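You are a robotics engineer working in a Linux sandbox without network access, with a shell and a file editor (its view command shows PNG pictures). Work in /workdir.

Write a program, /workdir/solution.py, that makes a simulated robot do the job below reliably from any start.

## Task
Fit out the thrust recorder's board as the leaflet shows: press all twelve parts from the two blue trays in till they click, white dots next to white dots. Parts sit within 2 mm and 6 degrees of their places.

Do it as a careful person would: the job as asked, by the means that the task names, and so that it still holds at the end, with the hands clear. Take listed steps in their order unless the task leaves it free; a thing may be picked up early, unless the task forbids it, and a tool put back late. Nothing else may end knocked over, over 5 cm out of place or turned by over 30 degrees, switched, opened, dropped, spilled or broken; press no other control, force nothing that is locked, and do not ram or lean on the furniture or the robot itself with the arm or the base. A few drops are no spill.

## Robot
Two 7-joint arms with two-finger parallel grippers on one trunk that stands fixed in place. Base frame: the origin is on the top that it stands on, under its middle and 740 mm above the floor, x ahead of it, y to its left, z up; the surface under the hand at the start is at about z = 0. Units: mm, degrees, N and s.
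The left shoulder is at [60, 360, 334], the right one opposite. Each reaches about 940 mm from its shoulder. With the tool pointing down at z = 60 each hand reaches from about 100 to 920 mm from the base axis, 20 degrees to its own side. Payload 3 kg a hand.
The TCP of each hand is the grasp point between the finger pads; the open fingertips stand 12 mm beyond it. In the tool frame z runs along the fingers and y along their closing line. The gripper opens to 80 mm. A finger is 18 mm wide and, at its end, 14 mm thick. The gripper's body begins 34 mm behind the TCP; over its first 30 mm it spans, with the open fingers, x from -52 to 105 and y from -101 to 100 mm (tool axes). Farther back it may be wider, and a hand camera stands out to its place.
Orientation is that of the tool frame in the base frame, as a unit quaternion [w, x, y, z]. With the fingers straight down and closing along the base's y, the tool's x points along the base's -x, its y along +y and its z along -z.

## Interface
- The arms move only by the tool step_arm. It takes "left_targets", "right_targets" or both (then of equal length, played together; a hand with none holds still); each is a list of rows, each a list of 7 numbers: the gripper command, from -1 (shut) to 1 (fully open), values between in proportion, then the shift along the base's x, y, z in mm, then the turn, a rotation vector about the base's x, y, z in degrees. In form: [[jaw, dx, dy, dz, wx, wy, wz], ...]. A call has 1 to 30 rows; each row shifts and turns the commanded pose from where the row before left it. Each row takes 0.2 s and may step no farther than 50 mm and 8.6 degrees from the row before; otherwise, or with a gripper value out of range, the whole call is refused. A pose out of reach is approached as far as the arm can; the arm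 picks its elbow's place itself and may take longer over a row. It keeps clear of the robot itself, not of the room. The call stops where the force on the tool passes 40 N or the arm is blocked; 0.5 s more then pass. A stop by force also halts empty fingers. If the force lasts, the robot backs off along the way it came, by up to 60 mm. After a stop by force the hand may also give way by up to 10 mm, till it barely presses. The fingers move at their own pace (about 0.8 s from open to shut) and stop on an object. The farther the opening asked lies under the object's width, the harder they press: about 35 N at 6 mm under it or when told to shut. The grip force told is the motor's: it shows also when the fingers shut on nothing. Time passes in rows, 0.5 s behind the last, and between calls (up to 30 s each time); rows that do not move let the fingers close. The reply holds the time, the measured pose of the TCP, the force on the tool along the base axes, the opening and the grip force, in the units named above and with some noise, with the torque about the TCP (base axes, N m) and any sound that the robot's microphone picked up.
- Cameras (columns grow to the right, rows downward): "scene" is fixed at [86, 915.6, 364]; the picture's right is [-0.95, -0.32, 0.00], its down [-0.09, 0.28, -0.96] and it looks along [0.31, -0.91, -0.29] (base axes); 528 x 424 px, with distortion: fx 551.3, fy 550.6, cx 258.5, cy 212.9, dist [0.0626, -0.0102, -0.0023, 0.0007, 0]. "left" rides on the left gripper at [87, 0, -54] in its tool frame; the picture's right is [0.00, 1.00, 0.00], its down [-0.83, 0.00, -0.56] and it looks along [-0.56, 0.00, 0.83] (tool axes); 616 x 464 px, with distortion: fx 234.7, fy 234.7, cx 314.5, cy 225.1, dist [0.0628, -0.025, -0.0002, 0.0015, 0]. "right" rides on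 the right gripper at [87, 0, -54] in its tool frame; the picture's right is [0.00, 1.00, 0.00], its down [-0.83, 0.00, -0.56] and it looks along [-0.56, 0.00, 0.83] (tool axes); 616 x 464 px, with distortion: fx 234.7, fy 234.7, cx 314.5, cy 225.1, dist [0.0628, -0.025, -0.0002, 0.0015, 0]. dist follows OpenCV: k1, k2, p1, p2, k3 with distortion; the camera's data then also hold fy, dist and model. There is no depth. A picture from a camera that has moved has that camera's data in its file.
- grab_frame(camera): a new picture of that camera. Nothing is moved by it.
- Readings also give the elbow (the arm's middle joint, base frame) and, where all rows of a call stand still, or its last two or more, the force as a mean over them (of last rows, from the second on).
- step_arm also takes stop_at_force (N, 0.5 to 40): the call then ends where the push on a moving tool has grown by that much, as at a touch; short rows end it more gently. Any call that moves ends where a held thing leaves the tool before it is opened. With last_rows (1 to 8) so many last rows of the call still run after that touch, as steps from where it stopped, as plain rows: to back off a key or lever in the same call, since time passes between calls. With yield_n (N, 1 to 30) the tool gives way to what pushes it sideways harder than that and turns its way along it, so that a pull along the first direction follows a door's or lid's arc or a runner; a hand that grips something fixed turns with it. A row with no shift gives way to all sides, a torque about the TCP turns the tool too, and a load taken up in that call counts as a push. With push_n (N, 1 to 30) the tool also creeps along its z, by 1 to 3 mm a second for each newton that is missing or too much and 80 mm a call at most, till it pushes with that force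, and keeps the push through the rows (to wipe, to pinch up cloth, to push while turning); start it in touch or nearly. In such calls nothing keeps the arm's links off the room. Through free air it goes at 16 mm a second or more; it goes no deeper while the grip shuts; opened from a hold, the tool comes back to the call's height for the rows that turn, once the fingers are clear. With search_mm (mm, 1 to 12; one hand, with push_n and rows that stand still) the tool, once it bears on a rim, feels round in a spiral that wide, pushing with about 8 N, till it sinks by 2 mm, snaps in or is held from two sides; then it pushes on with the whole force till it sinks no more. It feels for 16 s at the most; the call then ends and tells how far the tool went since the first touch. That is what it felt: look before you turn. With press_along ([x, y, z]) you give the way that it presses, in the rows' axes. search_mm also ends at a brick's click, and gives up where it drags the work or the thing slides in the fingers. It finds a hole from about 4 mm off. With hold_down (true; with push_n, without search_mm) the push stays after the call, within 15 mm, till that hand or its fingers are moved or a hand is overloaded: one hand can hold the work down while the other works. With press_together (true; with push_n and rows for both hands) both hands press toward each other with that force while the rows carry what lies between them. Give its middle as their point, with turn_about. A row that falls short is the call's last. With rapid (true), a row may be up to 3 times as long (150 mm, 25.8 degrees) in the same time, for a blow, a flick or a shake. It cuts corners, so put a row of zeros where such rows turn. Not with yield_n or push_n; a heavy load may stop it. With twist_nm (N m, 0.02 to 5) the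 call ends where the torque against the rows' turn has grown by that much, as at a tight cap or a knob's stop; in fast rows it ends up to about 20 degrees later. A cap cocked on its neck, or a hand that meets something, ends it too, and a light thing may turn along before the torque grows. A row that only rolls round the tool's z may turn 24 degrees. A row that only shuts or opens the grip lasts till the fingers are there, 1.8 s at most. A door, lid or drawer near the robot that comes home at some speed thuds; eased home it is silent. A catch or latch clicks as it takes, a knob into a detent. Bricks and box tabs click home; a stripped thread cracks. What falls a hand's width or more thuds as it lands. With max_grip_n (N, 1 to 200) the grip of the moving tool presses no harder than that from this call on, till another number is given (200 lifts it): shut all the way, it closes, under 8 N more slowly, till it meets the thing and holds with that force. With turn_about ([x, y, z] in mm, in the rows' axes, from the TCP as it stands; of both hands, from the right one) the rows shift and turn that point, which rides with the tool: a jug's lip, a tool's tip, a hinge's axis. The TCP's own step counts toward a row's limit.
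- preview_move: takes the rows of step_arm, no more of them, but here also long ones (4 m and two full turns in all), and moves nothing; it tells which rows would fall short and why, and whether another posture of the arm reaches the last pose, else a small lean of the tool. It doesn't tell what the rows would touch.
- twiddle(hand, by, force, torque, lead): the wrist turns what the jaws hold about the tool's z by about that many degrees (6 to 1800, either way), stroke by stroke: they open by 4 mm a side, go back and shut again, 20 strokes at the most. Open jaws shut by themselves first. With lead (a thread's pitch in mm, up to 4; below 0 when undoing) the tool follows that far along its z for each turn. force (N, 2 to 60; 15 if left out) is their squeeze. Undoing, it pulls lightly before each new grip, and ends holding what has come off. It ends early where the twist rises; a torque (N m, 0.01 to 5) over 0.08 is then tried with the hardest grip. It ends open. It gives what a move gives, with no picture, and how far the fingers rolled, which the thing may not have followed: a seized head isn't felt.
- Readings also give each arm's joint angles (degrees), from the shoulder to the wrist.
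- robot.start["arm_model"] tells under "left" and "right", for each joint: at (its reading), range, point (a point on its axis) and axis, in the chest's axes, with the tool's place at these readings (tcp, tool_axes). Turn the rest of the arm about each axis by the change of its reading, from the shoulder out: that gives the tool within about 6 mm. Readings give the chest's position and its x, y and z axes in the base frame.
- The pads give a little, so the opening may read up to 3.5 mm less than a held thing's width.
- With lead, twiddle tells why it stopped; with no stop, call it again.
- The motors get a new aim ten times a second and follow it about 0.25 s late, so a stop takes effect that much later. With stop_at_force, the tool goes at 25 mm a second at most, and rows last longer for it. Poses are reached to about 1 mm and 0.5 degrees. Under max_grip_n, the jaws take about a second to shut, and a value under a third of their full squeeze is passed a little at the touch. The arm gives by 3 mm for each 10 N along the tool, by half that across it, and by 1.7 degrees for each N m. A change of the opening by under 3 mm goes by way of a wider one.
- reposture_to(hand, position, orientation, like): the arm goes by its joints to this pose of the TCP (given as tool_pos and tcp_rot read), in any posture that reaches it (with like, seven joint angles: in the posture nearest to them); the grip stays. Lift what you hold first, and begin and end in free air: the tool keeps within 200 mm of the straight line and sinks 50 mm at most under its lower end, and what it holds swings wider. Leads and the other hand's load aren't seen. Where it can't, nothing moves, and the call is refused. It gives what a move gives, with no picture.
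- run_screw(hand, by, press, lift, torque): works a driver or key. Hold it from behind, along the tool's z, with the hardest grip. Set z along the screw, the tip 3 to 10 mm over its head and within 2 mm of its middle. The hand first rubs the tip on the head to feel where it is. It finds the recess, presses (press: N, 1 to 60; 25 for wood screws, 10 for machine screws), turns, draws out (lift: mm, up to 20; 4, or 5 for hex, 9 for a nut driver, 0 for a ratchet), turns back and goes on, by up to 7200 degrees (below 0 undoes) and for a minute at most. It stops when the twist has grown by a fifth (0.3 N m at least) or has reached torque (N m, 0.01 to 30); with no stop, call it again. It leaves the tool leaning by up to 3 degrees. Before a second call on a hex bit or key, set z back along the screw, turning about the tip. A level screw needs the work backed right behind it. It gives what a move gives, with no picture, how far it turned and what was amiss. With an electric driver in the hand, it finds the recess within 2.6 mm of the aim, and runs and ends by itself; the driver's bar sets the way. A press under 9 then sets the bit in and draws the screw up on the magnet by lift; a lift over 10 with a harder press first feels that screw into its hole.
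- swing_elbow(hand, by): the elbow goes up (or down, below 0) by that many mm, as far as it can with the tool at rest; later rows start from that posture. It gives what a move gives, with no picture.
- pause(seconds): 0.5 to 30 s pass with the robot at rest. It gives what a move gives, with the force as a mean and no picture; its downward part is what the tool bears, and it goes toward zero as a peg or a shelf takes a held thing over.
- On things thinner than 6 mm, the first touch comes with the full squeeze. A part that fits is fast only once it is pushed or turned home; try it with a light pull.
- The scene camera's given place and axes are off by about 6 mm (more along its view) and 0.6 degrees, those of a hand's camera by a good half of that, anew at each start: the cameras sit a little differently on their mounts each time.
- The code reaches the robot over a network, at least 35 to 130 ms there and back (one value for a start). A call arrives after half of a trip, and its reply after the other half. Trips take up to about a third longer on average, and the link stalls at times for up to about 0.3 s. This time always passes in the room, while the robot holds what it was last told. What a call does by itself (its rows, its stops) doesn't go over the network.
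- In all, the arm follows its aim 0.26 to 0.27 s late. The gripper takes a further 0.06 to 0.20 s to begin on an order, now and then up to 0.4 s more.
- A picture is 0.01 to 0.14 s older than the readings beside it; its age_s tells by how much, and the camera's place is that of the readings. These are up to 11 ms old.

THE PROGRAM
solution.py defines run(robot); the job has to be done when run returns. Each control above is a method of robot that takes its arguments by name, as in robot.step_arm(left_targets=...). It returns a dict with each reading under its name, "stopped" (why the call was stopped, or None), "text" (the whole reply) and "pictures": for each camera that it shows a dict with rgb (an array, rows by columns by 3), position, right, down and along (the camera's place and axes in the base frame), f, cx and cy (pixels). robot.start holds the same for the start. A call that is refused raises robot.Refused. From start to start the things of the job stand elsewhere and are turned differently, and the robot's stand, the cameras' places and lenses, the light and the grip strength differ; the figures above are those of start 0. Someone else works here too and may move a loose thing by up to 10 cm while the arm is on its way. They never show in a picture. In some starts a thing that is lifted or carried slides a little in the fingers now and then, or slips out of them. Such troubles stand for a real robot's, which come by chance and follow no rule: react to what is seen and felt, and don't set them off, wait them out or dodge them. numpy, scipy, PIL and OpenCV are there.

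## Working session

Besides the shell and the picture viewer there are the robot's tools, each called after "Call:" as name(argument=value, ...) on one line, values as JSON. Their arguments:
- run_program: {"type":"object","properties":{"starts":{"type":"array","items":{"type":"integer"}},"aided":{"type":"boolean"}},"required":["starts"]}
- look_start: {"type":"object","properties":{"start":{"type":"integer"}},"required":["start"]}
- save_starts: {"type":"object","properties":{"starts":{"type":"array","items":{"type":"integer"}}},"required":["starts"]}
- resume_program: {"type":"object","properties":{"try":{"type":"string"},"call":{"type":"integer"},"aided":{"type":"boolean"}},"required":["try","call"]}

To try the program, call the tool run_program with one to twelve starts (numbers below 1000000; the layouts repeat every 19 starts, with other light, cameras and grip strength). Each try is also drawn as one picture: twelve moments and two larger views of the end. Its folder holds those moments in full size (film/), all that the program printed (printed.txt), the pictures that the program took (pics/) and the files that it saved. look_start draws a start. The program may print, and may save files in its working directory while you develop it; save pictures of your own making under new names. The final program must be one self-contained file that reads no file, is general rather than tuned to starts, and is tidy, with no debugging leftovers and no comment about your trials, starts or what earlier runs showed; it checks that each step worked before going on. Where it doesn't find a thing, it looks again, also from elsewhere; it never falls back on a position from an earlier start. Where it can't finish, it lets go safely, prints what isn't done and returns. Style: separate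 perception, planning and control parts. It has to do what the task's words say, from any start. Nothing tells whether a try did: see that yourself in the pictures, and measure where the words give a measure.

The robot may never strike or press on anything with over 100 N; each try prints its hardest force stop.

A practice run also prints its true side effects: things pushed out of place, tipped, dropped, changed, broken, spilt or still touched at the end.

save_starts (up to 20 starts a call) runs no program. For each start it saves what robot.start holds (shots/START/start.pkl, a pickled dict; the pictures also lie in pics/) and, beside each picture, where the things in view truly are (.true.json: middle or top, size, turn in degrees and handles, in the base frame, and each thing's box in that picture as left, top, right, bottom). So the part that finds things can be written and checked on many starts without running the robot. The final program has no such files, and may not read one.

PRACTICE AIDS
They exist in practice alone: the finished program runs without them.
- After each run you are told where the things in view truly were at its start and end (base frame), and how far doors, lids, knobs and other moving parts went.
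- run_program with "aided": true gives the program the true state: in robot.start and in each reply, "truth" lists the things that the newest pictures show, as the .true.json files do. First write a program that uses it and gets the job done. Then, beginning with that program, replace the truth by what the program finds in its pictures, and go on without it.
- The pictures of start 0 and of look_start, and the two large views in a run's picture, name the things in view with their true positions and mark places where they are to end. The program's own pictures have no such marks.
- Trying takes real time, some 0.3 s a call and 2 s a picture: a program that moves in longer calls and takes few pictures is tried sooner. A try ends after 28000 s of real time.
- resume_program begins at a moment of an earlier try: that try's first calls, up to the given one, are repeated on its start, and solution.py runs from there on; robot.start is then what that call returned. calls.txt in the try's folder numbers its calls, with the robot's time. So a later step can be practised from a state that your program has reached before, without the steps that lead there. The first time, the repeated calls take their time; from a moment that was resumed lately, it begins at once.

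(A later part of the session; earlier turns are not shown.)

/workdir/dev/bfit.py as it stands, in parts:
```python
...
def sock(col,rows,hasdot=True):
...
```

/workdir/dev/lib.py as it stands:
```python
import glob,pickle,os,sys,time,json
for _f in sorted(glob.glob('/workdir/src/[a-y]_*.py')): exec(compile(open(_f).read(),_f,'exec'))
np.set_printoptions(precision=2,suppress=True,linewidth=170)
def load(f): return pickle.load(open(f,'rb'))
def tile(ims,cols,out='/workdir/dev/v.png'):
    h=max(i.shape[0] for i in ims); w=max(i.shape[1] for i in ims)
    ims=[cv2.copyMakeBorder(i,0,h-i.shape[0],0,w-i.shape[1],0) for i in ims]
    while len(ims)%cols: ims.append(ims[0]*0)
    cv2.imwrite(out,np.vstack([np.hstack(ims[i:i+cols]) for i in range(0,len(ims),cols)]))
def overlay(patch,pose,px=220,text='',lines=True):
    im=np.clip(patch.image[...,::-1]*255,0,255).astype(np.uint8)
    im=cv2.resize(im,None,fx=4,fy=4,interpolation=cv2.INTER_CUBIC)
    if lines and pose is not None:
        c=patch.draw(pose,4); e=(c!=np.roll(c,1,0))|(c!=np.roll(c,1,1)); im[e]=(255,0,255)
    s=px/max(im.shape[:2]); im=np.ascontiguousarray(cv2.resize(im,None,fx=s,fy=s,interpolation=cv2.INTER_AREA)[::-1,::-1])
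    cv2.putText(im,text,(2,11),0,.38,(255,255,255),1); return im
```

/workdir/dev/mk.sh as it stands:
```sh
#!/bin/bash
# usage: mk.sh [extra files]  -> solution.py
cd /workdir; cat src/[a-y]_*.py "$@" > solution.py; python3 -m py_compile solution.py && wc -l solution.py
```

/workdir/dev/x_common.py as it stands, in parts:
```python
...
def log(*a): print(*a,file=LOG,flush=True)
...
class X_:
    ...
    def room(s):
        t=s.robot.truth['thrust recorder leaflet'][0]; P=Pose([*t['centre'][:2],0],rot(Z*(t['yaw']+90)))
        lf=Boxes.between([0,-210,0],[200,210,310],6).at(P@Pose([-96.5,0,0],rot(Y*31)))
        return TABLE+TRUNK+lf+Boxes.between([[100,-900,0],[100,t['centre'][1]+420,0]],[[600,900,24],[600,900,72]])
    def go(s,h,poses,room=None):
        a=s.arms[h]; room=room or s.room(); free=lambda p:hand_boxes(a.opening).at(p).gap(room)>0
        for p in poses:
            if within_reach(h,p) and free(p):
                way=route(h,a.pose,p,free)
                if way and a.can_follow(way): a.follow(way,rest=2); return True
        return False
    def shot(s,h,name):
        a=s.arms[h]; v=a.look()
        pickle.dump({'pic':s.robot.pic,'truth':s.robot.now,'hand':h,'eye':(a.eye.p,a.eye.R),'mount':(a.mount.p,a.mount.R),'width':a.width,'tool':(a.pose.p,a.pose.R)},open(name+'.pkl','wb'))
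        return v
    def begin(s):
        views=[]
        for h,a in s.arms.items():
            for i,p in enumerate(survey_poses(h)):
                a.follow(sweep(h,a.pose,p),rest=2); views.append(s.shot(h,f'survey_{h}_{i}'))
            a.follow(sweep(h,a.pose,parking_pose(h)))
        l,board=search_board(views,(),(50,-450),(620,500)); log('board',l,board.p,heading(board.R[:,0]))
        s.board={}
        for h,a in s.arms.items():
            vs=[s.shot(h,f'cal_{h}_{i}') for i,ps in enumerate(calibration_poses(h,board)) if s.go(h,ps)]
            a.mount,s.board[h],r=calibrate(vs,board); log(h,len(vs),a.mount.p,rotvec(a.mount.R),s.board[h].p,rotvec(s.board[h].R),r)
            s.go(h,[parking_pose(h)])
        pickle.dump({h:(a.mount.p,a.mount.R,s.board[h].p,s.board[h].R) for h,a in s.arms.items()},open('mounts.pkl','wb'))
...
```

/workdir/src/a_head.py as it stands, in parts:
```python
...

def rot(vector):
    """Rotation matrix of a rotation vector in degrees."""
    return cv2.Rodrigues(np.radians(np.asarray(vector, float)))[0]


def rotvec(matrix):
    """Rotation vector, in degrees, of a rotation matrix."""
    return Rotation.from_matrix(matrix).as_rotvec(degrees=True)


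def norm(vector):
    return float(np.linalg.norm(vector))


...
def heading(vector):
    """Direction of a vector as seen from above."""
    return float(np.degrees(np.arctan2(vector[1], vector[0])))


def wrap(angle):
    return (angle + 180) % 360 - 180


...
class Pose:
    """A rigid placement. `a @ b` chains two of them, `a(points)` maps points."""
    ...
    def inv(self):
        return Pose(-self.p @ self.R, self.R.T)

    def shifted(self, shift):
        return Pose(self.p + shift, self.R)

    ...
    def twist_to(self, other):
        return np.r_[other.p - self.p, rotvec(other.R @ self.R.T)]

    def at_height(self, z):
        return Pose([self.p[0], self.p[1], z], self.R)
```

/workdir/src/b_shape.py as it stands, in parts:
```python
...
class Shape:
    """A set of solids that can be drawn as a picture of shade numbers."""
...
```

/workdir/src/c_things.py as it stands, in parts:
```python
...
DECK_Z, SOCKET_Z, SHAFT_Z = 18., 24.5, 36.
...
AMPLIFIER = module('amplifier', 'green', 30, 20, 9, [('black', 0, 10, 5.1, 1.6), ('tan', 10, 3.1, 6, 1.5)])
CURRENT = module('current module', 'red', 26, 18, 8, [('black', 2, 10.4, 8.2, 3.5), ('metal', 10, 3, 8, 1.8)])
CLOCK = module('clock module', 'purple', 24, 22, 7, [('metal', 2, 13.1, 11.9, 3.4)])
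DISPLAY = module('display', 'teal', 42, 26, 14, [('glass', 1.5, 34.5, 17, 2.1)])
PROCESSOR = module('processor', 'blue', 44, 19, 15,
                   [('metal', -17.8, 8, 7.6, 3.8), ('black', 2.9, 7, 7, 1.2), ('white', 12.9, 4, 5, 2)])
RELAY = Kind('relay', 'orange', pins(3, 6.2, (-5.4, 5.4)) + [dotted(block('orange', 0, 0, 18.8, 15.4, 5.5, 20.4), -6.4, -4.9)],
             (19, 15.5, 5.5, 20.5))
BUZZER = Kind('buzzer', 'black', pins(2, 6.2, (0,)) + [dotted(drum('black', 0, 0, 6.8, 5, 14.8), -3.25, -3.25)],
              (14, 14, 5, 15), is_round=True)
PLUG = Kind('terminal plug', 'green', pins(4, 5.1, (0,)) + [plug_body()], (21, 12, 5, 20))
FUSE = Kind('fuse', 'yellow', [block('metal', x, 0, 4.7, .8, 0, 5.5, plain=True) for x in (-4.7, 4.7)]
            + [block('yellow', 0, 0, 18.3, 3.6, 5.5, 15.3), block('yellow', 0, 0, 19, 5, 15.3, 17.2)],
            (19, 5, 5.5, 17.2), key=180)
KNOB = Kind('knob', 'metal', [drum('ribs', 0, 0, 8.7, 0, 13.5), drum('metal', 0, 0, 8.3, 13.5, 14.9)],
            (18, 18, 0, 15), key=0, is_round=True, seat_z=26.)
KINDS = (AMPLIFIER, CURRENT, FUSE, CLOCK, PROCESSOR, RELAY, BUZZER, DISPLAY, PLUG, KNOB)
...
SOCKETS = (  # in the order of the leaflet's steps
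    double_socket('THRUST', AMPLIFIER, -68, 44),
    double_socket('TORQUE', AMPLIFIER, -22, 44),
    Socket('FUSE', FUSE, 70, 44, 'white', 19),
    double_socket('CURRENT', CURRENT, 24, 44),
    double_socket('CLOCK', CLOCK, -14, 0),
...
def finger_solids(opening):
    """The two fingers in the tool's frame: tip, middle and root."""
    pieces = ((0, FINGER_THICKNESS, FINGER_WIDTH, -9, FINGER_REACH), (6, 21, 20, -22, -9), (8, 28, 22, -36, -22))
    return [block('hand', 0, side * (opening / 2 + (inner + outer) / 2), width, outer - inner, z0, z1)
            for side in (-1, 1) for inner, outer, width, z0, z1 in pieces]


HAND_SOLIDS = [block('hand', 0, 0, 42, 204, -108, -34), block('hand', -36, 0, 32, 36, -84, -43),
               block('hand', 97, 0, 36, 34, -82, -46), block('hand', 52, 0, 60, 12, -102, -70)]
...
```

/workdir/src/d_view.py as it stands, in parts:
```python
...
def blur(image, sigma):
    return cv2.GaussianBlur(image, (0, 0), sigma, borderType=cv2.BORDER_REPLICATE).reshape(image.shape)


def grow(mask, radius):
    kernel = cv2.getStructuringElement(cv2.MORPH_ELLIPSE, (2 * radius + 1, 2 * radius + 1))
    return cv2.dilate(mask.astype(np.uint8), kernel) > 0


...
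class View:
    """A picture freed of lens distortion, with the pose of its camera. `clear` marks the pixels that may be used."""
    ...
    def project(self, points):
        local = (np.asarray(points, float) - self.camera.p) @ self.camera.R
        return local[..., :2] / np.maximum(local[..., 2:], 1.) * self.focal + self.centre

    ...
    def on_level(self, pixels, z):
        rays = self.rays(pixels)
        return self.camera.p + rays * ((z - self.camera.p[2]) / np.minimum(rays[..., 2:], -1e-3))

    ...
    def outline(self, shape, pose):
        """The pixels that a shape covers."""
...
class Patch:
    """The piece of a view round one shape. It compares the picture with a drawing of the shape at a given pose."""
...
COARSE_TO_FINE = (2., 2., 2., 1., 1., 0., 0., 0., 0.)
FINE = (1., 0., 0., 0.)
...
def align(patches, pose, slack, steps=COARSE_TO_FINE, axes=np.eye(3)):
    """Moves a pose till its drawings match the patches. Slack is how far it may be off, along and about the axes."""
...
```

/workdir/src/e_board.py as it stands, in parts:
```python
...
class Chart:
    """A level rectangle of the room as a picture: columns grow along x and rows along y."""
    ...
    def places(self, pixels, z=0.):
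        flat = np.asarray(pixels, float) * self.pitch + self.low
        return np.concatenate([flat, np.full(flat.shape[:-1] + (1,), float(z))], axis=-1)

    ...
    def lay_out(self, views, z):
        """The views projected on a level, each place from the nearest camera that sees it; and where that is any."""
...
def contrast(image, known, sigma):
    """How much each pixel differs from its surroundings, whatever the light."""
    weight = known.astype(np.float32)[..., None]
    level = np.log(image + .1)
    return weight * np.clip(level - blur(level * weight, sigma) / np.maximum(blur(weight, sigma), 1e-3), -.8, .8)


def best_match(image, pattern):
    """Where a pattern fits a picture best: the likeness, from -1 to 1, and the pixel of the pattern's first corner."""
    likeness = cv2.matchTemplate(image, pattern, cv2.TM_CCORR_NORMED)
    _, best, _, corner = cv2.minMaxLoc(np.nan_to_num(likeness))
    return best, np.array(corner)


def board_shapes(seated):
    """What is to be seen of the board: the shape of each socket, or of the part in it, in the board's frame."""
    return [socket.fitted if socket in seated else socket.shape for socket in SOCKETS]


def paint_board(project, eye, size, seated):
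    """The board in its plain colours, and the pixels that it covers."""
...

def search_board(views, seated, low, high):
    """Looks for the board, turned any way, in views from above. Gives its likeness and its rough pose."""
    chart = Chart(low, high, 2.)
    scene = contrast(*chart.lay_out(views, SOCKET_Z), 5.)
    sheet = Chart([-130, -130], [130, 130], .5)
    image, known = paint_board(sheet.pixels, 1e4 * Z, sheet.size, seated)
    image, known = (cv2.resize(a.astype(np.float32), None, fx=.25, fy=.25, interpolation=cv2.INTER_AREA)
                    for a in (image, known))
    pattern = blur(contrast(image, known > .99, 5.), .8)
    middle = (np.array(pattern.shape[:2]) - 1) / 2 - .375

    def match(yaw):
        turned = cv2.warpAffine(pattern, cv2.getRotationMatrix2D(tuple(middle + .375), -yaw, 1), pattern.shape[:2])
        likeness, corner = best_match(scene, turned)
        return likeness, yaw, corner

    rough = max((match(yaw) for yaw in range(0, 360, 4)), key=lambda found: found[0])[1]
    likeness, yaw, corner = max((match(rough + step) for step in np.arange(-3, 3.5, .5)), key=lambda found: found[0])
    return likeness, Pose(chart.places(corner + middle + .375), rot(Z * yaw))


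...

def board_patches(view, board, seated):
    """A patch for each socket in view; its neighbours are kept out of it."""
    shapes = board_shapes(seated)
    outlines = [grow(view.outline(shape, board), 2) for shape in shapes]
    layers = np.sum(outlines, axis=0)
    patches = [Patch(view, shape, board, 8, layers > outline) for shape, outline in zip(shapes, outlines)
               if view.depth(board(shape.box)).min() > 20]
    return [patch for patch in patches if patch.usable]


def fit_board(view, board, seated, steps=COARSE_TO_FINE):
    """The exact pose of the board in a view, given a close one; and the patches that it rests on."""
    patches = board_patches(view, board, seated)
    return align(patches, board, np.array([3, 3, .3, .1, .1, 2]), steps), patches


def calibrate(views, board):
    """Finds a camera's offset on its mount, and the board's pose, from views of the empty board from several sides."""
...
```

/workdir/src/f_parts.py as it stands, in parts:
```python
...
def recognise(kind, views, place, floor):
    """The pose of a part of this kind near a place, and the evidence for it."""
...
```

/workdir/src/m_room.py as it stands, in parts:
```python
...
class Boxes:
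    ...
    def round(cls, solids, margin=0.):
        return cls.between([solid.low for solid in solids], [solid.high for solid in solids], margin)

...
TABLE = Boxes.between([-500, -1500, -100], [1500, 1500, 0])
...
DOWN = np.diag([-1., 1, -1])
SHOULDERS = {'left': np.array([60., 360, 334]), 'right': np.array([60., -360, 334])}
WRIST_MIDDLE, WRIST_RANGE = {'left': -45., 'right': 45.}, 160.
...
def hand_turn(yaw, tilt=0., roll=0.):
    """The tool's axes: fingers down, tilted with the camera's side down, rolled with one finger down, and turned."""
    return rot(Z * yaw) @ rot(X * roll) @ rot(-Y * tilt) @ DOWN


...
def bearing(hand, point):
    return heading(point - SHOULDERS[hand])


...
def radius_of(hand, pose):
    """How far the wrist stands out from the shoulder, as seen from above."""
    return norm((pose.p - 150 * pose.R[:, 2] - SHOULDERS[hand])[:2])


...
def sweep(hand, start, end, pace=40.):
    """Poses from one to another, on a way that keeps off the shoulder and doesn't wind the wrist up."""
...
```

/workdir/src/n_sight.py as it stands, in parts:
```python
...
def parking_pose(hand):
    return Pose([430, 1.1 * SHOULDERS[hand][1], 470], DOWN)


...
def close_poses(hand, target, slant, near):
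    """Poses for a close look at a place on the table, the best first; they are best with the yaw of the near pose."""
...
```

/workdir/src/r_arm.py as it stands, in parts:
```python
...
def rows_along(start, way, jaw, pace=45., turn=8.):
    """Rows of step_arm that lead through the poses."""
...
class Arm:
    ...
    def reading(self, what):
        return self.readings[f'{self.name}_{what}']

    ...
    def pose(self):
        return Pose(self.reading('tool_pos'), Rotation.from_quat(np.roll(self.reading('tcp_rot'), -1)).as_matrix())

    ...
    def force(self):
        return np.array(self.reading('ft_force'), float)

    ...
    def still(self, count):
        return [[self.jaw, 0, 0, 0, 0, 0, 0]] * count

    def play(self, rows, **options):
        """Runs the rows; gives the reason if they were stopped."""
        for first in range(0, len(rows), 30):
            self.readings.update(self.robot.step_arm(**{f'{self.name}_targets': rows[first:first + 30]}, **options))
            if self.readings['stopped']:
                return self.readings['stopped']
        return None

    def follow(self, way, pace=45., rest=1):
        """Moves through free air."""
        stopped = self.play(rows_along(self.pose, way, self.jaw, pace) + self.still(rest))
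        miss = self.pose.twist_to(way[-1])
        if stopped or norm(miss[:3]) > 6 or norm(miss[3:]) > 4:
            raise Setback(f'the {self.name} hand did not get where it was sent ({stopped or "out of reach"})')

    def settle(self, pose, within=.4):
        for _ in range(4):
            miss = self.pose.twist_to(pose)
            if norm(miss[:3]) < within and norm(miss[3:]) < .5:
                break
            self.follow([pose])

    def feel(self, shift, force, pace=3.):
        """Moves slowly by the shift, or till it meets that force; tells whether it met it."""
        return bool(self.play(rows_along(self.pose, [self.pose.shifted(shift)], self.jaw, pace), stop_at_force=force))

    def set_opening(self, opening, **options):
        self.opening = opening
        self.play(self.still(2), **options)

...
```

```bash
cd /workdir/dev; export OMP_NUM_THREADS=1 OPENBLAS_NUM_THREADS=1; cat >> lib.py <<'E'
def mounts(run): return {h:(Pose(m[0],m[1]),Pose(m[2],m[3])) for h,m in load(f'{run}/mounts.pkl').items()}
def getview(f,mount=None):
    d=load(f); h=d['hand']
    v=View(d['pic'],mount or mounts(os.path.dirname(f))[h][0]); v.tool=v.told@Pose(*d['eye']).inv(); v.truth=d['truth']; v.hand=h; v.width=d['width']
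    v.clear&=~grow(v.outline(Shape(finger_solids(d['width'])+HAND_SOLIDS[:1]),v.tool),4); return v
def u8(im): return np.ascontiguousarray(np.clip(im[...,::-1]*255,0,255).astype(np.uint8))
KN={'amplifier':AMPLIFIER,'current':CURRENT,'processor':PROCESSOR,'clock':CLOCK,'display':DISPLAY,'relay':RELAY,'buzzer':BUZZER,'terminal':PLUG,'fuse':FUSE,'menu':KNOB}
E
head -4 ../runs/007_start0/log.txt;  head -4 ../runs/007_start4/log.txt; python3 - <<'E'
from lib import *
ims=[]
for run in ('../runs/007_start0','../runs/007_start4'):
    vs=[getview(f) for f in sorted(glob.glob(run+'/survey*.pkl'))]
    ch=Chart([40,-720],[700,720],1.1); im,k=ch.lay_out(vs,0.)
    ims.append(np.ascontiguousarray(u8(im).transpose(1,0,2)[::-1,::-1]))
print(load(run+'/truth.pkl')['white laundry tub'],load(run+'/truth.pkl')['yellow duster'])
tile(ims,1)
E
```

```text
board 0.2995848059654236 [357.   5.   0.] -95.50000000000003
left 6 [ 0.6  -1.31  0.38] [ 0.08 -0.06 -0.  ] [354.8    2.68  -0.7 ] [ -0.03  -0.01 -94.21] 0.9119387766615841
right 6 [-0.57  0.42  3.53] [-0.17 -0.27  0.02] [355.67   3.73  -0.17] [ -0.01   0.08 -94.18] 1.4470883468472442
12
board 0.20773592591285706 [371.  37.   0.] -93.5
left 6 [ 6.75 -1.09  1.41] [ 1.46 -1.45 -0.06] [365.07  39.68  -0.11] [ -0.68  -0.41 -91.67] 9.500625901458411
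right 6 [ 2.42  0.1  -0.25] [-0.24 -0.25  0.23] [364.91  39.86   0.86] [  0.08  -0.19 -90.59] 8.097385075905395
12
[{'name': 'white laundry tub', 'centre': [360.0, 610.0, 35.0], 'size': [250.0, 200.0, 70.0], 'yaw': 0.0, 'tilt': 0, 'foot_top_z': [0.0, 70.0]}] [{'name': 'yellow duster', 'centre': [341.0, -544.0, 17.0], 'corners': [[218.0, -527.0, 1.0], [201.0, -596.0, 13.0], [455.0, -560.0, 13.0], [426.0, -486.0, 17.0]], 'top_z': 60.0}]
```

View /workdir/dev/v.png

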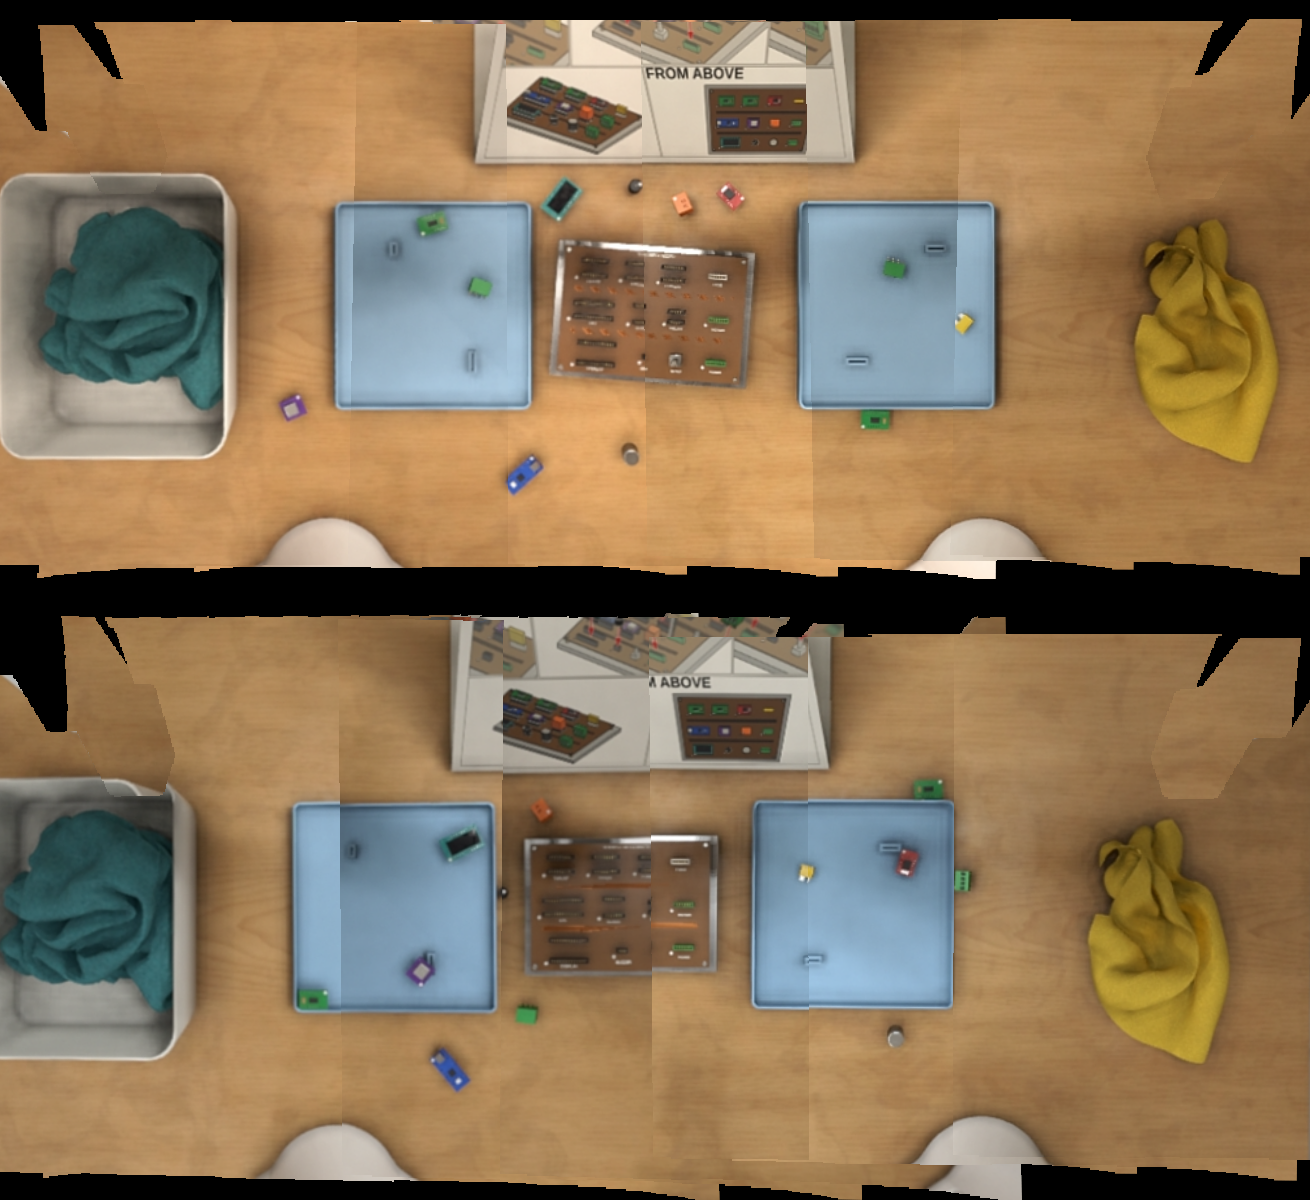

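```bash
cd /workdir; python3 - <<'E'
p='/workdir/src/e_board.py'; s=open(p).read()
a=s.index('def best_match'); b=s.index('def board_shapes')
s=s[:a]+'''def best_match(image, pattern):
    """Where a pattern fits a picture best: the likeness, from -1 to 1, and the pixel of the pattern's first corner."""
    _, product, _, (x, y) = cv2.minMaxLoc(cv2.matchTemplate(image, pattern, cv2.TM_CCORR))
    under = image[y:y + pattern.shape[0], x:x + pattern.shape[1]][pattern.any(axis=2)]
    return product / max(norm(under) * norm(pattern), 1e-6), np.array([x, y])


'''+s[b:]
a=s.index('def search_board'); b=s.index('def board_patches')
s=s[:a]+'''def search_board(view, seated):
    """Looks for the board, turned any way, in a view from above. Gives its likeness and its rough pose."""
    chart = Chart(view.camera.p - 340, view.camera.p + 340, 2.)
    scene = contrast(*chart.lay_out([view], SOCKET_Z), 5.)
    sheet = Chart([-130, -130], [130, 130], .5)
    image, known = (cv2.resize(layer.astype(np.float32), None, fx=.25, fy=.25, interpolation=cv2.INTER_AREA)
                    for layer in paint_board(sheet.pixels, 1e4 * Z, sheet.size, seated))
    pattern = blur(contrast(image, known > .99, 5.), .8)
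    middle = np.array([64.625, 64.625])
    found = []
    for yaw in range(0, 360, 4):
        turned = cv2.warpAffine(pattern, cv2.getRotationMatrix2D(tuple(middle), -yaw, 1), pattern.shape[:2])
        likeness, corner = best_match(scene, turned)
        found.append((likeness, Pose(chart.places(corner + middle), rot(Z * yaw))))
    return track_board(view, max(found, key=first)[1], seated)


def shift_board(view, board, seated, reach=14):
    """Shifts a rough pose of the board to where a view shows it. Gives the likeness and that pose."""
    image, known = paint_board(lambda points: view.project(board(points)), board.inv()(view.camera.p), view.size, seated)
    known &= view.clear
    if known.sum() < 2000:
        return 0., board
    x, y, width, height = cv2.boundingRect(known.astype(np.uint8))
    pattern = blur(contrast(image, known, 8.), 1.)[y:y + height, x:x + width]
    scene = np.pad(contrast(view.rgb, view.clear & grow(known, 3), 8.), ((reach, reach), (reach, reach), (0, 0)))
    likeness, corner = best_match(scene[y:y + height + 2 * reach, x:x + width + 2 * reach], pattern)
    middle = np.argwhere(known).mean(0)[::-1]
    return likeness, board.shifted(view.on_level(middle + corner - reach, DECK_Z) - view.on_level(middle, DECK_Z))


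def track_board(view, board, seated):
    """As shift_board, and turns the pose too for as long as the likeness grows."""
    best = shift_board(view, board, seated)
    for step in (1.2, -1.2):
        for _ in range(5):
            turned = shift_board(view, Pose(best[1].p, rot(Z * step) @ best[1].R), seated)
            if turned[0] <= best[0]:
                break
            best = turned
    return best


'''+s[b:]
open(p,'w').write(s)
p='/workdir/src/a_head.py'; s=open(p).read()
s=s.replace('''def rot(vector):''','''def first(pair):
    return pair[0]


def rot(vector):''',1)
open(p,'w').write(s)
p='/workdir/src/r_arm.py'; s=open(p).read()
s=s.replace("for first in range(0, len(rows), 30)","for begin in range(0, len(rows), 30)").replace("rows[first:first + 30]","rows[begin:begin + 30]")
open(p,'w').write(s)
p='/workdir/dev/x_common.py'; s=open(p).read()
s=s.replace("search_board(views,(),(50,-450),(620,500))","max((search_board(v,()) for v in views[:2]+views[3:5]),key=first)").replace("t['centre'][1]+420","t['centre'][1]+465")
open(p,'w').write(s)
E
cd dev; export OMP_NUM_THREADS=1 OPENBLAS_NUM_THREADS=1; cat > t_cal.py <<'E'
from lib import *
for run in sys.argv[1:]:
    t0=time.time()
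    F=[search_board(getview(f,Pose()),()) for f in sorted(glob.glob(run+'/survey*.pkl'))]
    print([(round(l,2),round(heading(b.R[:,0]),1)) for l,b in F],round(time.time()-t0,1)); b=max(F,key=first)[1]
    for h in ('left','right'):
        vs=[getview(f,Pose()) for f in sorted(glob.glob(run+f'/cal_{h}*.pkl'))]; t0=time.time()
        m,B,r=calibrate(vs,b); print(h,m.p,rotvec(m.R),B.p,rotvec(B.R),round(r,2),round(time.time()-t0,1),[round(shift_board(v,B,())[0],2) for v in vs])
E
python3 t_cal.py ../runs/007_start0 ../runs/007_start4
```

```text
[(0.43, -94.8), (0.18, 173.6), (0.16, -77.6), (0.49, -93.6), (0.2, -104.0), (0.14, 145.2)] 12.8
left [ 0.61 -1.31  0.38] [ 0.08 -0.06 -0.  ] [354.8    2.68  -0.7 ] [ -0.03  -0.01 -94.21] 0.91 6.8 [0.43, 0.62, 0.52, 0.64, 0.53, 0.5]
right [-0.56 -0.09  3.58] [-0.36 -0.27  0.05] [355.73   3.7   -0.17] [  0.02  -0.09 -94.2 ] 0.91 6.9 [0.36, 0.51, 0.45, 0.45, 0.44, 0.38]
[(0.39, -89.6), (0.54, -90.4), (0.24, 1.2), (0.44, -90.8), (0.13, 0.0), (0.16, 174.4)] 11.9
left [ 2.   -4.75  3.41] [0.34 0.19 0.35] [365.68  39.16  -0.77] [ -0.08  -0.16 -90.1 ] 0.94 7.0 [0.31, 0.55, 0.43, 0.54, 0.44, 0.4]
right [ 2.13 -0.1   0.72] [-0.19 -0.01 -0.13] [365.06  40.    -0.23] [  0.    -0.15 -90.1 ] 0.83 6.7 [0.46, 0.61, 0.5, 0.53, 0.52, 0.45]
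```

```bash
cd /workdir; cat >> dev/x_common.py <<'E'
def status(a,tag,ref=None):
    r=a.readings; p=a.pose
    ex=[l for l in r['text'].split('\n') if any(k in l.lower() for k in('sound','click','heard','stopp','went','felt','sank'))]
    log(tag,'p',p.p-(0 if ref is None else ref),'F',a.force,'T',a.reading('torque'),'w',a.width,a.reading('gripper_force'),r['stopped'] or '',r.get('sound',''),ex or '')
def locate(x,h,name,j=0,tag=''):
    a=x.arms[h]; n=[k for k in x.robot.truth if k.split()[1]==name][0]; kind=KN[name]
    t=sorted(x.robot.truth[n],key=lambda t:t['centre'][1])[j]; c=np.array(t['centre']); vs=[]
    for i,slant in enumerate((5,38)):
        assert x.go(h,close_poses(h,c,slant,a.pose)[:60]); vs.append(x.shot(h,f'{name}{j}{tag}_{i}'))
    t=min(x.robot.truth[n],key=lambda t:norm(t['centre']-c)); c=np.array(t['centre'])
    if t['tilt']<20:
        R=rot(Z*t['yaw']); pose=Pose(c-R@kind.shape.middle,R)
        pose=align([Patch(v,kind.shape,pose) for v in vs],pose,np.array([3,3,2,.1,.1,3]),COARSE_TO_FINE+FINE)
    else: pose=recognise(kind,vs,c,t['foot_top_z'][0])[0]
    log('located',name,pose(kind.shape.middle),t['centre'],heading(pose.R[:,0]),t['yaw'],'up',pose.R[:,2],pose.R[:,1])
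    return kind,pose
def inhand(x,h,kind,grip,name,hidden=None):
    a=x.arms[h]; v=x.shot(h,name); pose=v.tool@grip
    pose=align([Patch(v,kind.shape,pose,10,hidden)],pose,np.array([2,2,.3,.3,4,.5]),COARSE_TO_FINE+FINE,v.tool.R)
    g=v.tool.inv()@pose; log('inhand',g.p,'diff',grip.twist_to(g)); pickle.dump((kind.name,pose.p,pose.R),open(name+'.fit','wb'))
    return v,pose,g
def pick(x,h,kind,pose,tool,width):
    a=x.arms[h]; a.set_opening(width+10)
    assert x.go(h,[tool.shifted(-30*tool.R[:,2])]),'no way'
    a.follow([tool.shifted(-8*tool.R[:,2])],15); a.settle(tool.shifted(-4*tool.R[:,2])); status(a,'above',tool.p)
    a.feel(tool.p-a.pose.p,4); status(a,'down',tool.p); a.settle(tool); status(a,'settled',tool.p)
    a.set_opening(0); a.play(a.still(3)); status(a,'shut',tool.p); grip=a.pose.inv()@pose
    a.follow([a.pose.shifted(40*Z)],10,2); status(a,'lifted')
    return grip
def hover(x,h,kind,grip,sock,seated,tag,gap=3):
    a=x.arms[h]; board=x.board[h]; up=(SOCKET_Z if kind is not KNOB else SHAFT_Z)-kind.seat_z+gap
    assert x.go(h,[(board@sock.seat).shifted((up+15)*Z)@grip.inv()]),'no way'
    a.settle((board@sock.seat).shifted(up*Z)@grip.inv()); a.play(a.still(1))
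    v,pose,grip=inhand(x,h,kind,grip,tag); v.clear&=~grow(v.outline(kind.shape,pose),3)
    l,b=shift_board(v,board,seated); b,_=fit_board(v,b,seated); log('board',round(l,2),(board@sock.seat).twist_to(b@sock.seat))
    return b@sock.seat,grip,up
E
cat > dev/x_1.py <<'E'

def run(robot):
    x=X_(robot); x.begin(); seated=[]
    for name,j,si,off,h in (('processor',0,5,(0,0),'right'),('current',0,3,(0,1.3),'right'),('relay',0,6,(1.3,0),'right'),('menu',0,11,(0,0),'right')):
      try:
        a=x.arms[h]; sock=SOCKETS[si]; log('=====',name,off)
        kind,pose=locate(x,h,name,j)
        yaw=heading(pose.R[:,0]) if kind is not KNOB else 0
        yaw=min((yaw,yaw+180),key=lambda y:abs(wrap(y)))
        tip={'relay':8,'menu':4}.get(name,5.3)
        tool=Pose(pose([0,0,tip+12]),hand_turn(yaw))
        if kind is KNOB: pose=Pose(pose.p,rot(Z*heading(x.board[h].R[:,0])))
        grip=pick(x,h,kind,pose,tool,2*kind.body[1,1])
        _,_,grip=inhand(x,h,kind,grip,name+'_held')
        seat,grip,up=hover(x,h,kind,grip,sock,seated,name+'_hover')
        goal=seat.shifted(seat.R@[*off,0])@grip.inv()
        a.settle(goal.shifted((up-1.5)*Z),.3); status(a,'start',goal.p); log('seat axes',seat.R[:,0])
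        for k in range(30):
            a.play([[a.jaw,0,0,-.7,0,0,0]]+a.still(2)); status(a,'step',goal.p)
            if k==0: log(a.readings['text'])
            if a.force[2]>24 or a.readings['stopped'] or a.pose.p[2]<goal.p[2]-3: break
        inhand(x,h,kind,grip,name+'_in')
        a.set_opening(2*kind.body[1,1]+8); status(a,'open',goal.p); a.follow([a.pose.shifted(30*Z)],10,2); x.shot(h,name+'_after')
        seated.append(sock)
      except Exception as e: log('FAILED',repr(e)); a.set_opening(60); a.follow([a.pose.shifted(50*Z)])
E
dev/mk.sh dev/x_common.py dev/x_1.py
```

```text
1093 solution.py
```

Call:
run_program(starts=[0], aided=true)

```text
start 0: the program ran to its end; ended at 207 s after 136 calls; force stops 0; side effects: none; picture: runs/008_start0/film.png
truly, at the start (base frame, mm): recorder carrier board middle [356.0, 4.0, 18.0], turned -94.0 degrees; blue processor module middle [183.0, 145.0, 6.0], turned 132.0 degrees; green amplifier module middle [452.0, 246.0, 9.0], turned -74.0 degrees; green amplifier module middle [242.0, -242.0, 5.0], turned -92.0 degrees; red current module middle [481.0, -83.0, 6.0], turned 45.0 degrees; purple clock module middle [255.0, 399.0, 6.0], turned 114.0 degrees; teal display module middle [479.0, 103.0, 6.0], turned -38.0 degrees; orange relay middle [471.0, -32.0, 10.0], turned -156.0 degrees; black buzzer middle [492.0, 25.0, 8.0], turned 59.0 degrees; yellow fuse middle [346.0, -340.0, 6.0], turned -39.0 degrees; green terminal plug middle [405.0, -263.0, 10.0], turned -103.0 degrees; green terminal plug middle [382.0, 196.0, 10.0], turned 71.0 degrees; silver menu knob middle [205.0, 29.0, 8.0], turned 47.0 degrees; thrust recorder leaflet middle [615.0, -10.0, 133.0], turned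 -90.0 degrees; blue parts tray middle [365.0, -265.0, 7.0], turned -90.0 degrees; yellow duster middle [341.0, -594.0, 17.0]
truly, at the end (base frame, mm): recorder carrier board middle [356.0, 4.0, 18.0], turned -94.0 degrees; blue processor module middle [183.0, 145.0, 6.0], turned 132.0 degrees; green amplifier module middle [452.0, 246.0, 9.0], turned -74.0 degrees; green amplifier module middle [242.0, -242.0, 5.0], turned -92.0 degrees; red current module middle [481.0, -83.0, 6.0], turned 45.0 degrees; purple clock module middle [255.0, 399.0, 6.0], turned 114.0 degrees; teal display module middle [479.0, 103.0, 6.0], turned -38.0 degrees; orange relay middle [353.0, -27.0, 30.0], turned -95.0 degrees; black buzzer middle [492.0, 25.0, 8.0], turned 59.0 degrees; yellow fuse middle [346.0, -340.0, 6.0], turned -39.0 degrees; green terminal plug middle [405.0, -263.0, 10.0], turned -103.0 degrees; green terminal plug middle [382.0, 196.0, 10.0], turned 71.0 degrees; silver menu knob middle [205.0, 29.0, 8.0], turned 47.0 degrees; blue module tray middle [365.0, 245.0, 7.0], turned -90.0 degrees; blue parts tray middle [365.0, -265.0, 7.0], turned -90.0 degrees; thrust recorder leaflet middle [615.0, -10.0, 133.0], turned -90.0 degrees
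```

```bash
cd /workdir; cut -c1-200 $(ls -d runs/*_start0 | tail -1)/log.txt | grep -v -E '^(left|right)_|^chest' | sed 's/  */ /g' | head -130
```

```text
board 0.4914989469301987 [353.85 6.31 0. ] -93.6
left 6 [ 0.61 -1.24 0.41] [ 0.08 -0.07 -0.14] [354.85 2.74 -0.7 ] [ -0.02 -0.07 -94.1 ] 0.9402480106962896
right 6 [-0.6 -0.02 3.48] [-0.33 -0.28 0.12] [355.65 3.7 -0.19] [ -0.01 -0.07 -94.26] 0.9082037779209542
===== processor (0, 0)
located processor [182.5 144.88 6.2 ] [183.0, 145.0, 6.0] 131.65206174885606 132.0 up [-0. -0. 1.] [-0.75 -0.66 -0. ]
FAILED AssertionError('no way')
===== current (0, 1.3)
FAILED AssertionError()
===== relay (1.3, 0)
located relay [471.56 -32.17 10.32] [471.0, -32.0, 10.0] -155.69528294194606 -156.0 up [ 0. -0. 1.] [ 0.41 -0.91 -0. ]
above p [ 0.24 -0.42 3.38] F [-0.5 -0.4 0.2] T [-0.01, 0.0, -0.01] w 25.1 0.0 
down p [-0.56 -0.22 1.08] F [-0.3 0.7 -0.6] T [-0.01, 0.0, 0.0] w 25.1 0.0 
settled p [ 0.24 0.98 -0.22] F [ 0.1 -0.3 -0.9] T [0.01, -0.02, -0.02] w 25.1 0.1 
shut p [ 0.24 0.88 -0.32] F [-0.6 0.8 -0.7] T [0.03, 0.01, 0.0] w 14.9 35.3 
lifted p [471.6 -30.9 59.2] F [ 0.3 -0.5 -0.3] T [0.01, -0.01, -0.03] w 14.9 35.1 
inhand [ 1.98 -0.1 19.65] diff [ 1.37 0.57 -0.03 0.06 2.83 -0.09]
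inhand [ 2.98 -0.32 19.15] diff [ 1. -0.22 -0.5 -0.05 0.89 -0.08]
board 0.39 [ 0.2 -0.09 0.41 0.07 0.11 -0.11]
start p [ 0.07 -0.13 6.35] F [-0.8 -0.5 0.4] T [-0.01, 0.05, 0.01] w 14.9 35.0 
seat axes [-0.08 -1. -0. ]
step p [ 0.07 -0.13 5.65] F [-0.2 0.2 2.3] T [-0.01, 0.01, 0.03] w 14.9 35.0 
t: 159.3
right joints allow a turn about the tool's z of: [200.0, -220.0]
step p [-0.03 -0.03 5.15] F [-0.6 0.7 2.6] T [0.01, -0.01, -0.02] w 14.9 35.6 
step p [-0.03 -0.03 5.15] F [-0.4 -0.7 2.9] T [0.01, -0.01, -0.01] w 14.9 35.0 
step p [0.07 0.07 4.65] F [ 0.7 -0.1 4.2] T [-0.03, 0.04, 0.01] w 14.9 35.3 
step p [0.07 0.07 4.25] F [-0.7 -0.2 5.9] T [-0.05, -0.03, 0.02] w 14.9 35.1 
step p [ 0.17 -0.03 3.85] F [-1.7 -0.3 5.6] T [-0.03, 0.02, -0.01] w 14.9 35.2 
step p [ 0.17 -0.23 3.45] F [-1.7 0.7 7.8] T [0.06, 0.07, 0.01] w 14.9 35.0 
step p [ 0.17 -0.23 3.35] F [-1.1 -2.1 9.5] T [-0.01, 0.02, 0.02] w 14.9 35.3 
step p [ 0.17 -0.23 3.35] F [-1.4 -0.8 9.7] T [0.0, 0.03, 0.01] w 14.9 34.7 
step p [-0.03 -0.33 3.35] F [-1.5 -3. 12. ] T [0.0, 0.05, 0.02] w 14.9 35.4 
step p [ 0.07 -0.33 1.15] F [-1.8 -2.4 9. ] T [-0.1, 0.03, -0.02] w 14.9 34.8 ['heard: snap']
step p [ 0.07 -0.33 1.15] F [-1. -2.2 9.4] T [-0.1, 0.02, 0.01] w 14.9 34.9 
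step p [ 0.07 -0.33 1.15] F [-1.8 -1.6 12.9] T [-0.09, 0.07, 0.01] w 14.9 35.1 
step p [ 0.07 -0.33 1.15] F [-2.3 -2.4 11.5] T [-0.12, 0.06, 0.02] w 14.9 35.0 
step p [ 0.07 -0.33 1.05] F [-2.8 1.5 16.3] T [-0.11, 0.07, -0.04] w 14.9 35.0 
step p [ 0.07 -0.33 1.05] F [-3.5 -0.9 17.8] T [-0.08, 0.05, 0.0] w 14.9 35.2 
step p [ 0.07 -0.43 1.05] F [-3.9 -0.4 21.4] T [-0.18, 0.07, -0.02] w 14.9 35.0 
step p [ 0.07 -0.43 1.05] F [-5.5 -1.6 21.8] T [-0.19, 0.08, -0.02] w 14.9 35.1 
step p [ 0.07 -0.33 1.05] F [-3. -4.4 22.3] T [-0.22, 0.08, 0.01] w 14.9 35.4 
step p [ 0.07 -0.33 0.95] F [-4.5 -4.2 25. ] T [-0.21, 0.11, -0.02] w 14.9 34.7 
inhand [ 3.32 0.12 19.12] diff [ 0.34 0.44 -0.03 -0.09 2.11 0.15]
open p [-0.03 -0.43 1.15] F [-0.6 0. 0.1] T [0.01, 0.01, 0.01] w 23.8 0.2 
FAILED Setback('the right hand did not get where it was sent (out of reach)')
===== menu (0, 0)
located menu [204.6 28.53 7.63] [205.0, 29.0, 8.0] 58.87832840750375 47.0 up [-0. 0. 1.] [-0.86 0.52 -0. ]
FAILED AssertionError('no way')
```

```bash
cd /workdir/dev; export OMP_NUM_THREADS=1 OPENBLAS_NUM_THREADS=1; R=../runs/008_start0; tail -32 $R/calls.txt | cut -c1-150 | head -22; cat >> lib.py <<'E'
def fitfile(f):
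    n,p,R=load(f); return [k for k in KINDS if k.name==n][0],Pose(p,R)
E
python3 - <<'E'
from lib import *
R='../runs/008_start0'; ims=[]
for n in ('relay_held','relay_hover','relay_in'):
    v=getview(f'{R}/{n}.pkl'); k,pose=fitfile(f'{R}/{n}.fit'); p=Patch(v,k.shape,pose,30)
    p.image=p.image*(.6+.4*p.clear[...,None])
    ims+=[overlay(p,pose,420)]
tile(ims,3)
E
```

```text
105 163.0 s step_arm
106 164.2 s step_arm
107 165.4 s step_arm
108 166.6 s step_arm
109 167.8 s step_arm
110 169.0 s step_arm
111 170.2 s step_arm
112 171.4 s step_arm
113 172.7 s step_arm
114 173.9 s step_arm
115 175.2 s step_arm
116 176.5 s step_arm
117 177.7 s step_arm
118 178.9 s step_arm
119 180.1 s step_arm
120 181.3 s step_arm
121 182.5 s step_arm
122 182.6 s grab_frame
123 184.3 s step_arm
124 185.9 s step_arm
125 187.4 s step_arm
126 188.6 s step_arm
```

View /workdir/dev/v.png

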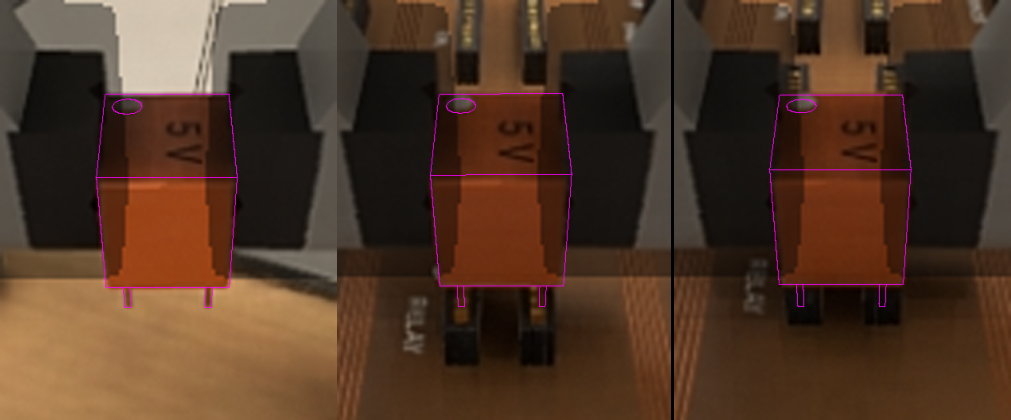

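```bash
cd /workdir; cat > dev/x_2.py <<'E'

def run(robot):
    x=X_(robot); why={}
    for h,a in x.arms.items(): x.go(h,[parking_pose(h)],TABLE)
    for h,a in x.arms.items():
        sg=np.sign(SHOULDERS[h][1]); x.go(h,[Pose([380,sg*150,160],DOWN)],TABLE); log(h)
        ys=range(540,-481,-60); log('    ',*['%4d'%y for y in ys])
        for X0 in (520,400,330,290,250,220,190,160,130):
            row=[]
            for y in ys:
                c=''
                p=np.array([X0,sg*y,20.])
                for w in (-110,0,110):
                    g=Pose(p,hand_turn(bearing(h,p)+WRIST_MIDDLE[h]+w*sg))
                    if radius_of(h,g)<215 or radius_of(h,g)>860: c+=' '; continue
                    way=sweep(h,a.pose,g.at_height(160),60)+[g]; way=way[::-1][::int(np.ceil(len(way)/28))][::-1]
                    t=robot.preview_move(**{h+'_targets':rows_along(a.pose,way,1.,1e4,1e4)})['text']
                    k='.' if 'every row' in t else 'b' if "robot's body" in t else 'a' if 'other' in t.split('another')[0] else 'j' if 'joint' in t else '?'
                    why.setdefault(k,t); c+=k
                row.append(' '+c)
            log('%4d'%X0,*row)
        x.go(h,[parking_pose(h)],TABLE)
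    for k,t in why.items(): log(k,t)
E
dev/mk.sh dev/x_common.py dev/x_2.py
```

```text
1091 solution.py
```

Call:
run_program(starts=[0])

```text
start 0: the program ran to its end; ended at 92 s after 786 calls; force stops 0; side effects: none; picture: runs/009_start0/film.png
truly, at the start (base frame, mm): recorder carrier board middle [356.0, 4.0, 18.0], turned -94.0 degrees; blue processor module middle [183.0, 145.0, 6.0], turned 132.0 degrees; green amplifier module middle [452.0, 246.0, 9.0], turned -74.0 degrees; green amplifier module middle [242.0, -242.0, 5.0], turned -92.0 degrees; red current module middle [481.0, -83.0, 6.0], turned 45.0 degrees; purple clock module middle [255.0, 399.0, 6.0], turned 114.0 degrees; teal display module middle [479.0, 103.0, 6.0], turned -38.0 degrees; orange relay middle [471.0, -32.0, 10.0], turned -156.0 degrees; black buzzer middle [492.0, 25.0, 8.0], turned 59.0 degrees; yellow fuse middle [346.0, -340.0, 6.0], turned -39.0 degrees; green terminal plug middle [405.0, -263.0, 10.0], turned -103.0 degrees; green terminal plug middle [382.0, 196.0, 10.0], turned 71.0 degrees; silver menu knob middle [205.0, 29.0, 8.0], turned 47.0 degrees; thrust recorder leaflet middle [615.0, -10.0, 133.0], turned -90.0 degrees; blue parts tray middle [365.0, -265.0, 7.0], turned -90.0 degrees; yellow duster middle [341.0, -594.0, 17.0]
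truly, at the end (base frame, mm): recorder carrier board middle [356.0, 4.0, 18.0], turned -94.0 degrees; blue processor module middle [183.0, 145.0, 6.0], turned 132.0 degrees; green amplifier module middle [452.0, 246.0, 9.0], turned -74.0 degrees; green amplifier module middle [242.0, -242.0, 5.0], turned -92.0 degrees; red current module middle [481.0, -83.0, 6.0], turned 45.0 degrees; purple clock module middle [255.0, 399.0, 6.0], turned 114.0 degrees; teal display module middle [479.0, 103.0, 6.0], turned -38.0 degrees; orange relay middle [471.0, -32.0, 10.0], turned -156.0 degrees; black buzzer middle [492.0, 25.0, 8.0], turned 59.0 degrees; yellow fuse middle [346.0, -340.0, 6.0], turned -39.0 degrees; green terminal plug middle [405.0, -263.0, 10.0], turned -103.0 degrees; green terminal plug middle [382.0, 196.0, 10.0], turned 71.0 degrees; silver menu knob middle [205.0, 29.0, 8.0], turned 47.0 degrees
```

```bash
cd /workdir; cut -c1-420 $(ls -d runs/*_start0 | tail -1)/log.txt
```

```text
left
      540  480  420  360  300  240  180  120   60    0  -60 -120 -180 -240 -300 -360 -420 -480
 520  ...  ...  ...  ...  ...  ...  ...  ...  ...  ...  ...  ...  ...  ...  .??  ???          
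 400  ...  ...  ...  ...  ...  ...  ...  ...  ...  ...  ...  ...  ...  ...  ...  ...  ???     
 330  ...  ...  j..  j..  j..  ...  ...  ...  ...  ...  ...  ...  ...  ...  ...  ...  ???     
 290  j..  bbb  bbb  bbb  bjb  .j.  j..  ...  ...  ...  ...  ...  ...  ...  ...  ...  ???     
 250  bbb  bbb                 jjj  ...  ...  ...  ...  ...  ...  ...  ...  b.b  .aa  aaa     
 220  bbb                           jjj  b..  ...  ...  ...  ...  ...  b..  b.a  aaa  aaa  aaa
 190  bbb                           jjj  j..  ...  ...  ...  ...  ...  b.b  aaa  aaa  aaa  aaa
 160                                     ...  ...  ...  ...  ...  ...  aaa  aaa  baa  aaa  aaa
 130                                     jjj  ...  ..b  ...  ...  a.b  aaa  aaa  aaa  aaa  aaa
right
      540  480  420  360  300  240  180  120   60    0  -60 -120 -180 -240 -300 -360 -420 -480
 520  ...  ...  ...  ...  ...  ...  ...  ...  ...  ...  ...  ...  ...  ...  ?.?  ???          
 400  ...  ...  ...  ...  ...  ...  ...  ...  ...  ...  ...  ...  ...  ...  ...  ...  ???     
 330  ...  ...  j..  j..  j..  ...  ...  ...  ...  ...  ...  ...  ...  ...  ...  ...  ???     
 290  j..  bbb  bbb  bbb  bjj  ...  j..  ...  ...  ...  ...  ...  ...  ...  ...  ...  ???     
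 250  bbb  bbj                 jjj  ...  ...  ...  ...  ...  ...  ...  ...  ..b  .bb  aaa     
 220  bbb                           jjj  j..  ...  ...  ...  ...  ...  b..  b.b  baa  aaa  aaa
 190  bbb                           jjj  j..  ...  ...  ...  ...  ...  b.b  abb  aaa  aaa  aaa
 160                                     ...  ...  ...  ...  ...  ..b  aba  aab  aaa  aaa  aaa
 130                                     jjj  ...  ..b  ...  ...  ..b  aaa  aaa  bab  aaa  aaa
. every row is in reach
? left hand would fall short: row 9 (row 9: the arm is stretched; short by 12.0 mm and 0.0 degrees; no clear posture reaches the last pose from here; it does with the tool turned by [-25.0, -17.0, 0.0] degrees about the base axes)
j left hand would fall short: row 20 (row 20: joint 3, 7 at its end (1 is at the shoulder); short by 13.0 mm and 0.0 degrees; another posture of the arm reaches the last pose)
b left hand would fall short: row 12, 13, 14, 15, 16, 17, 18, 19, 20 (row 12: the arm would meet the robot's body; short by 13.0 mm and 4.0 degrees; another posture of the arm reaches the last pose)
a left hand would fall short: row 9, 10 (row 9: the arm would meet the other arm; short by 10.0 mm and 2.0 degrees; no clear posture reaches the last pose from here; it does with the tool turned by [-13.0, 7.0, 0.0] degrees about the base axes)
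```

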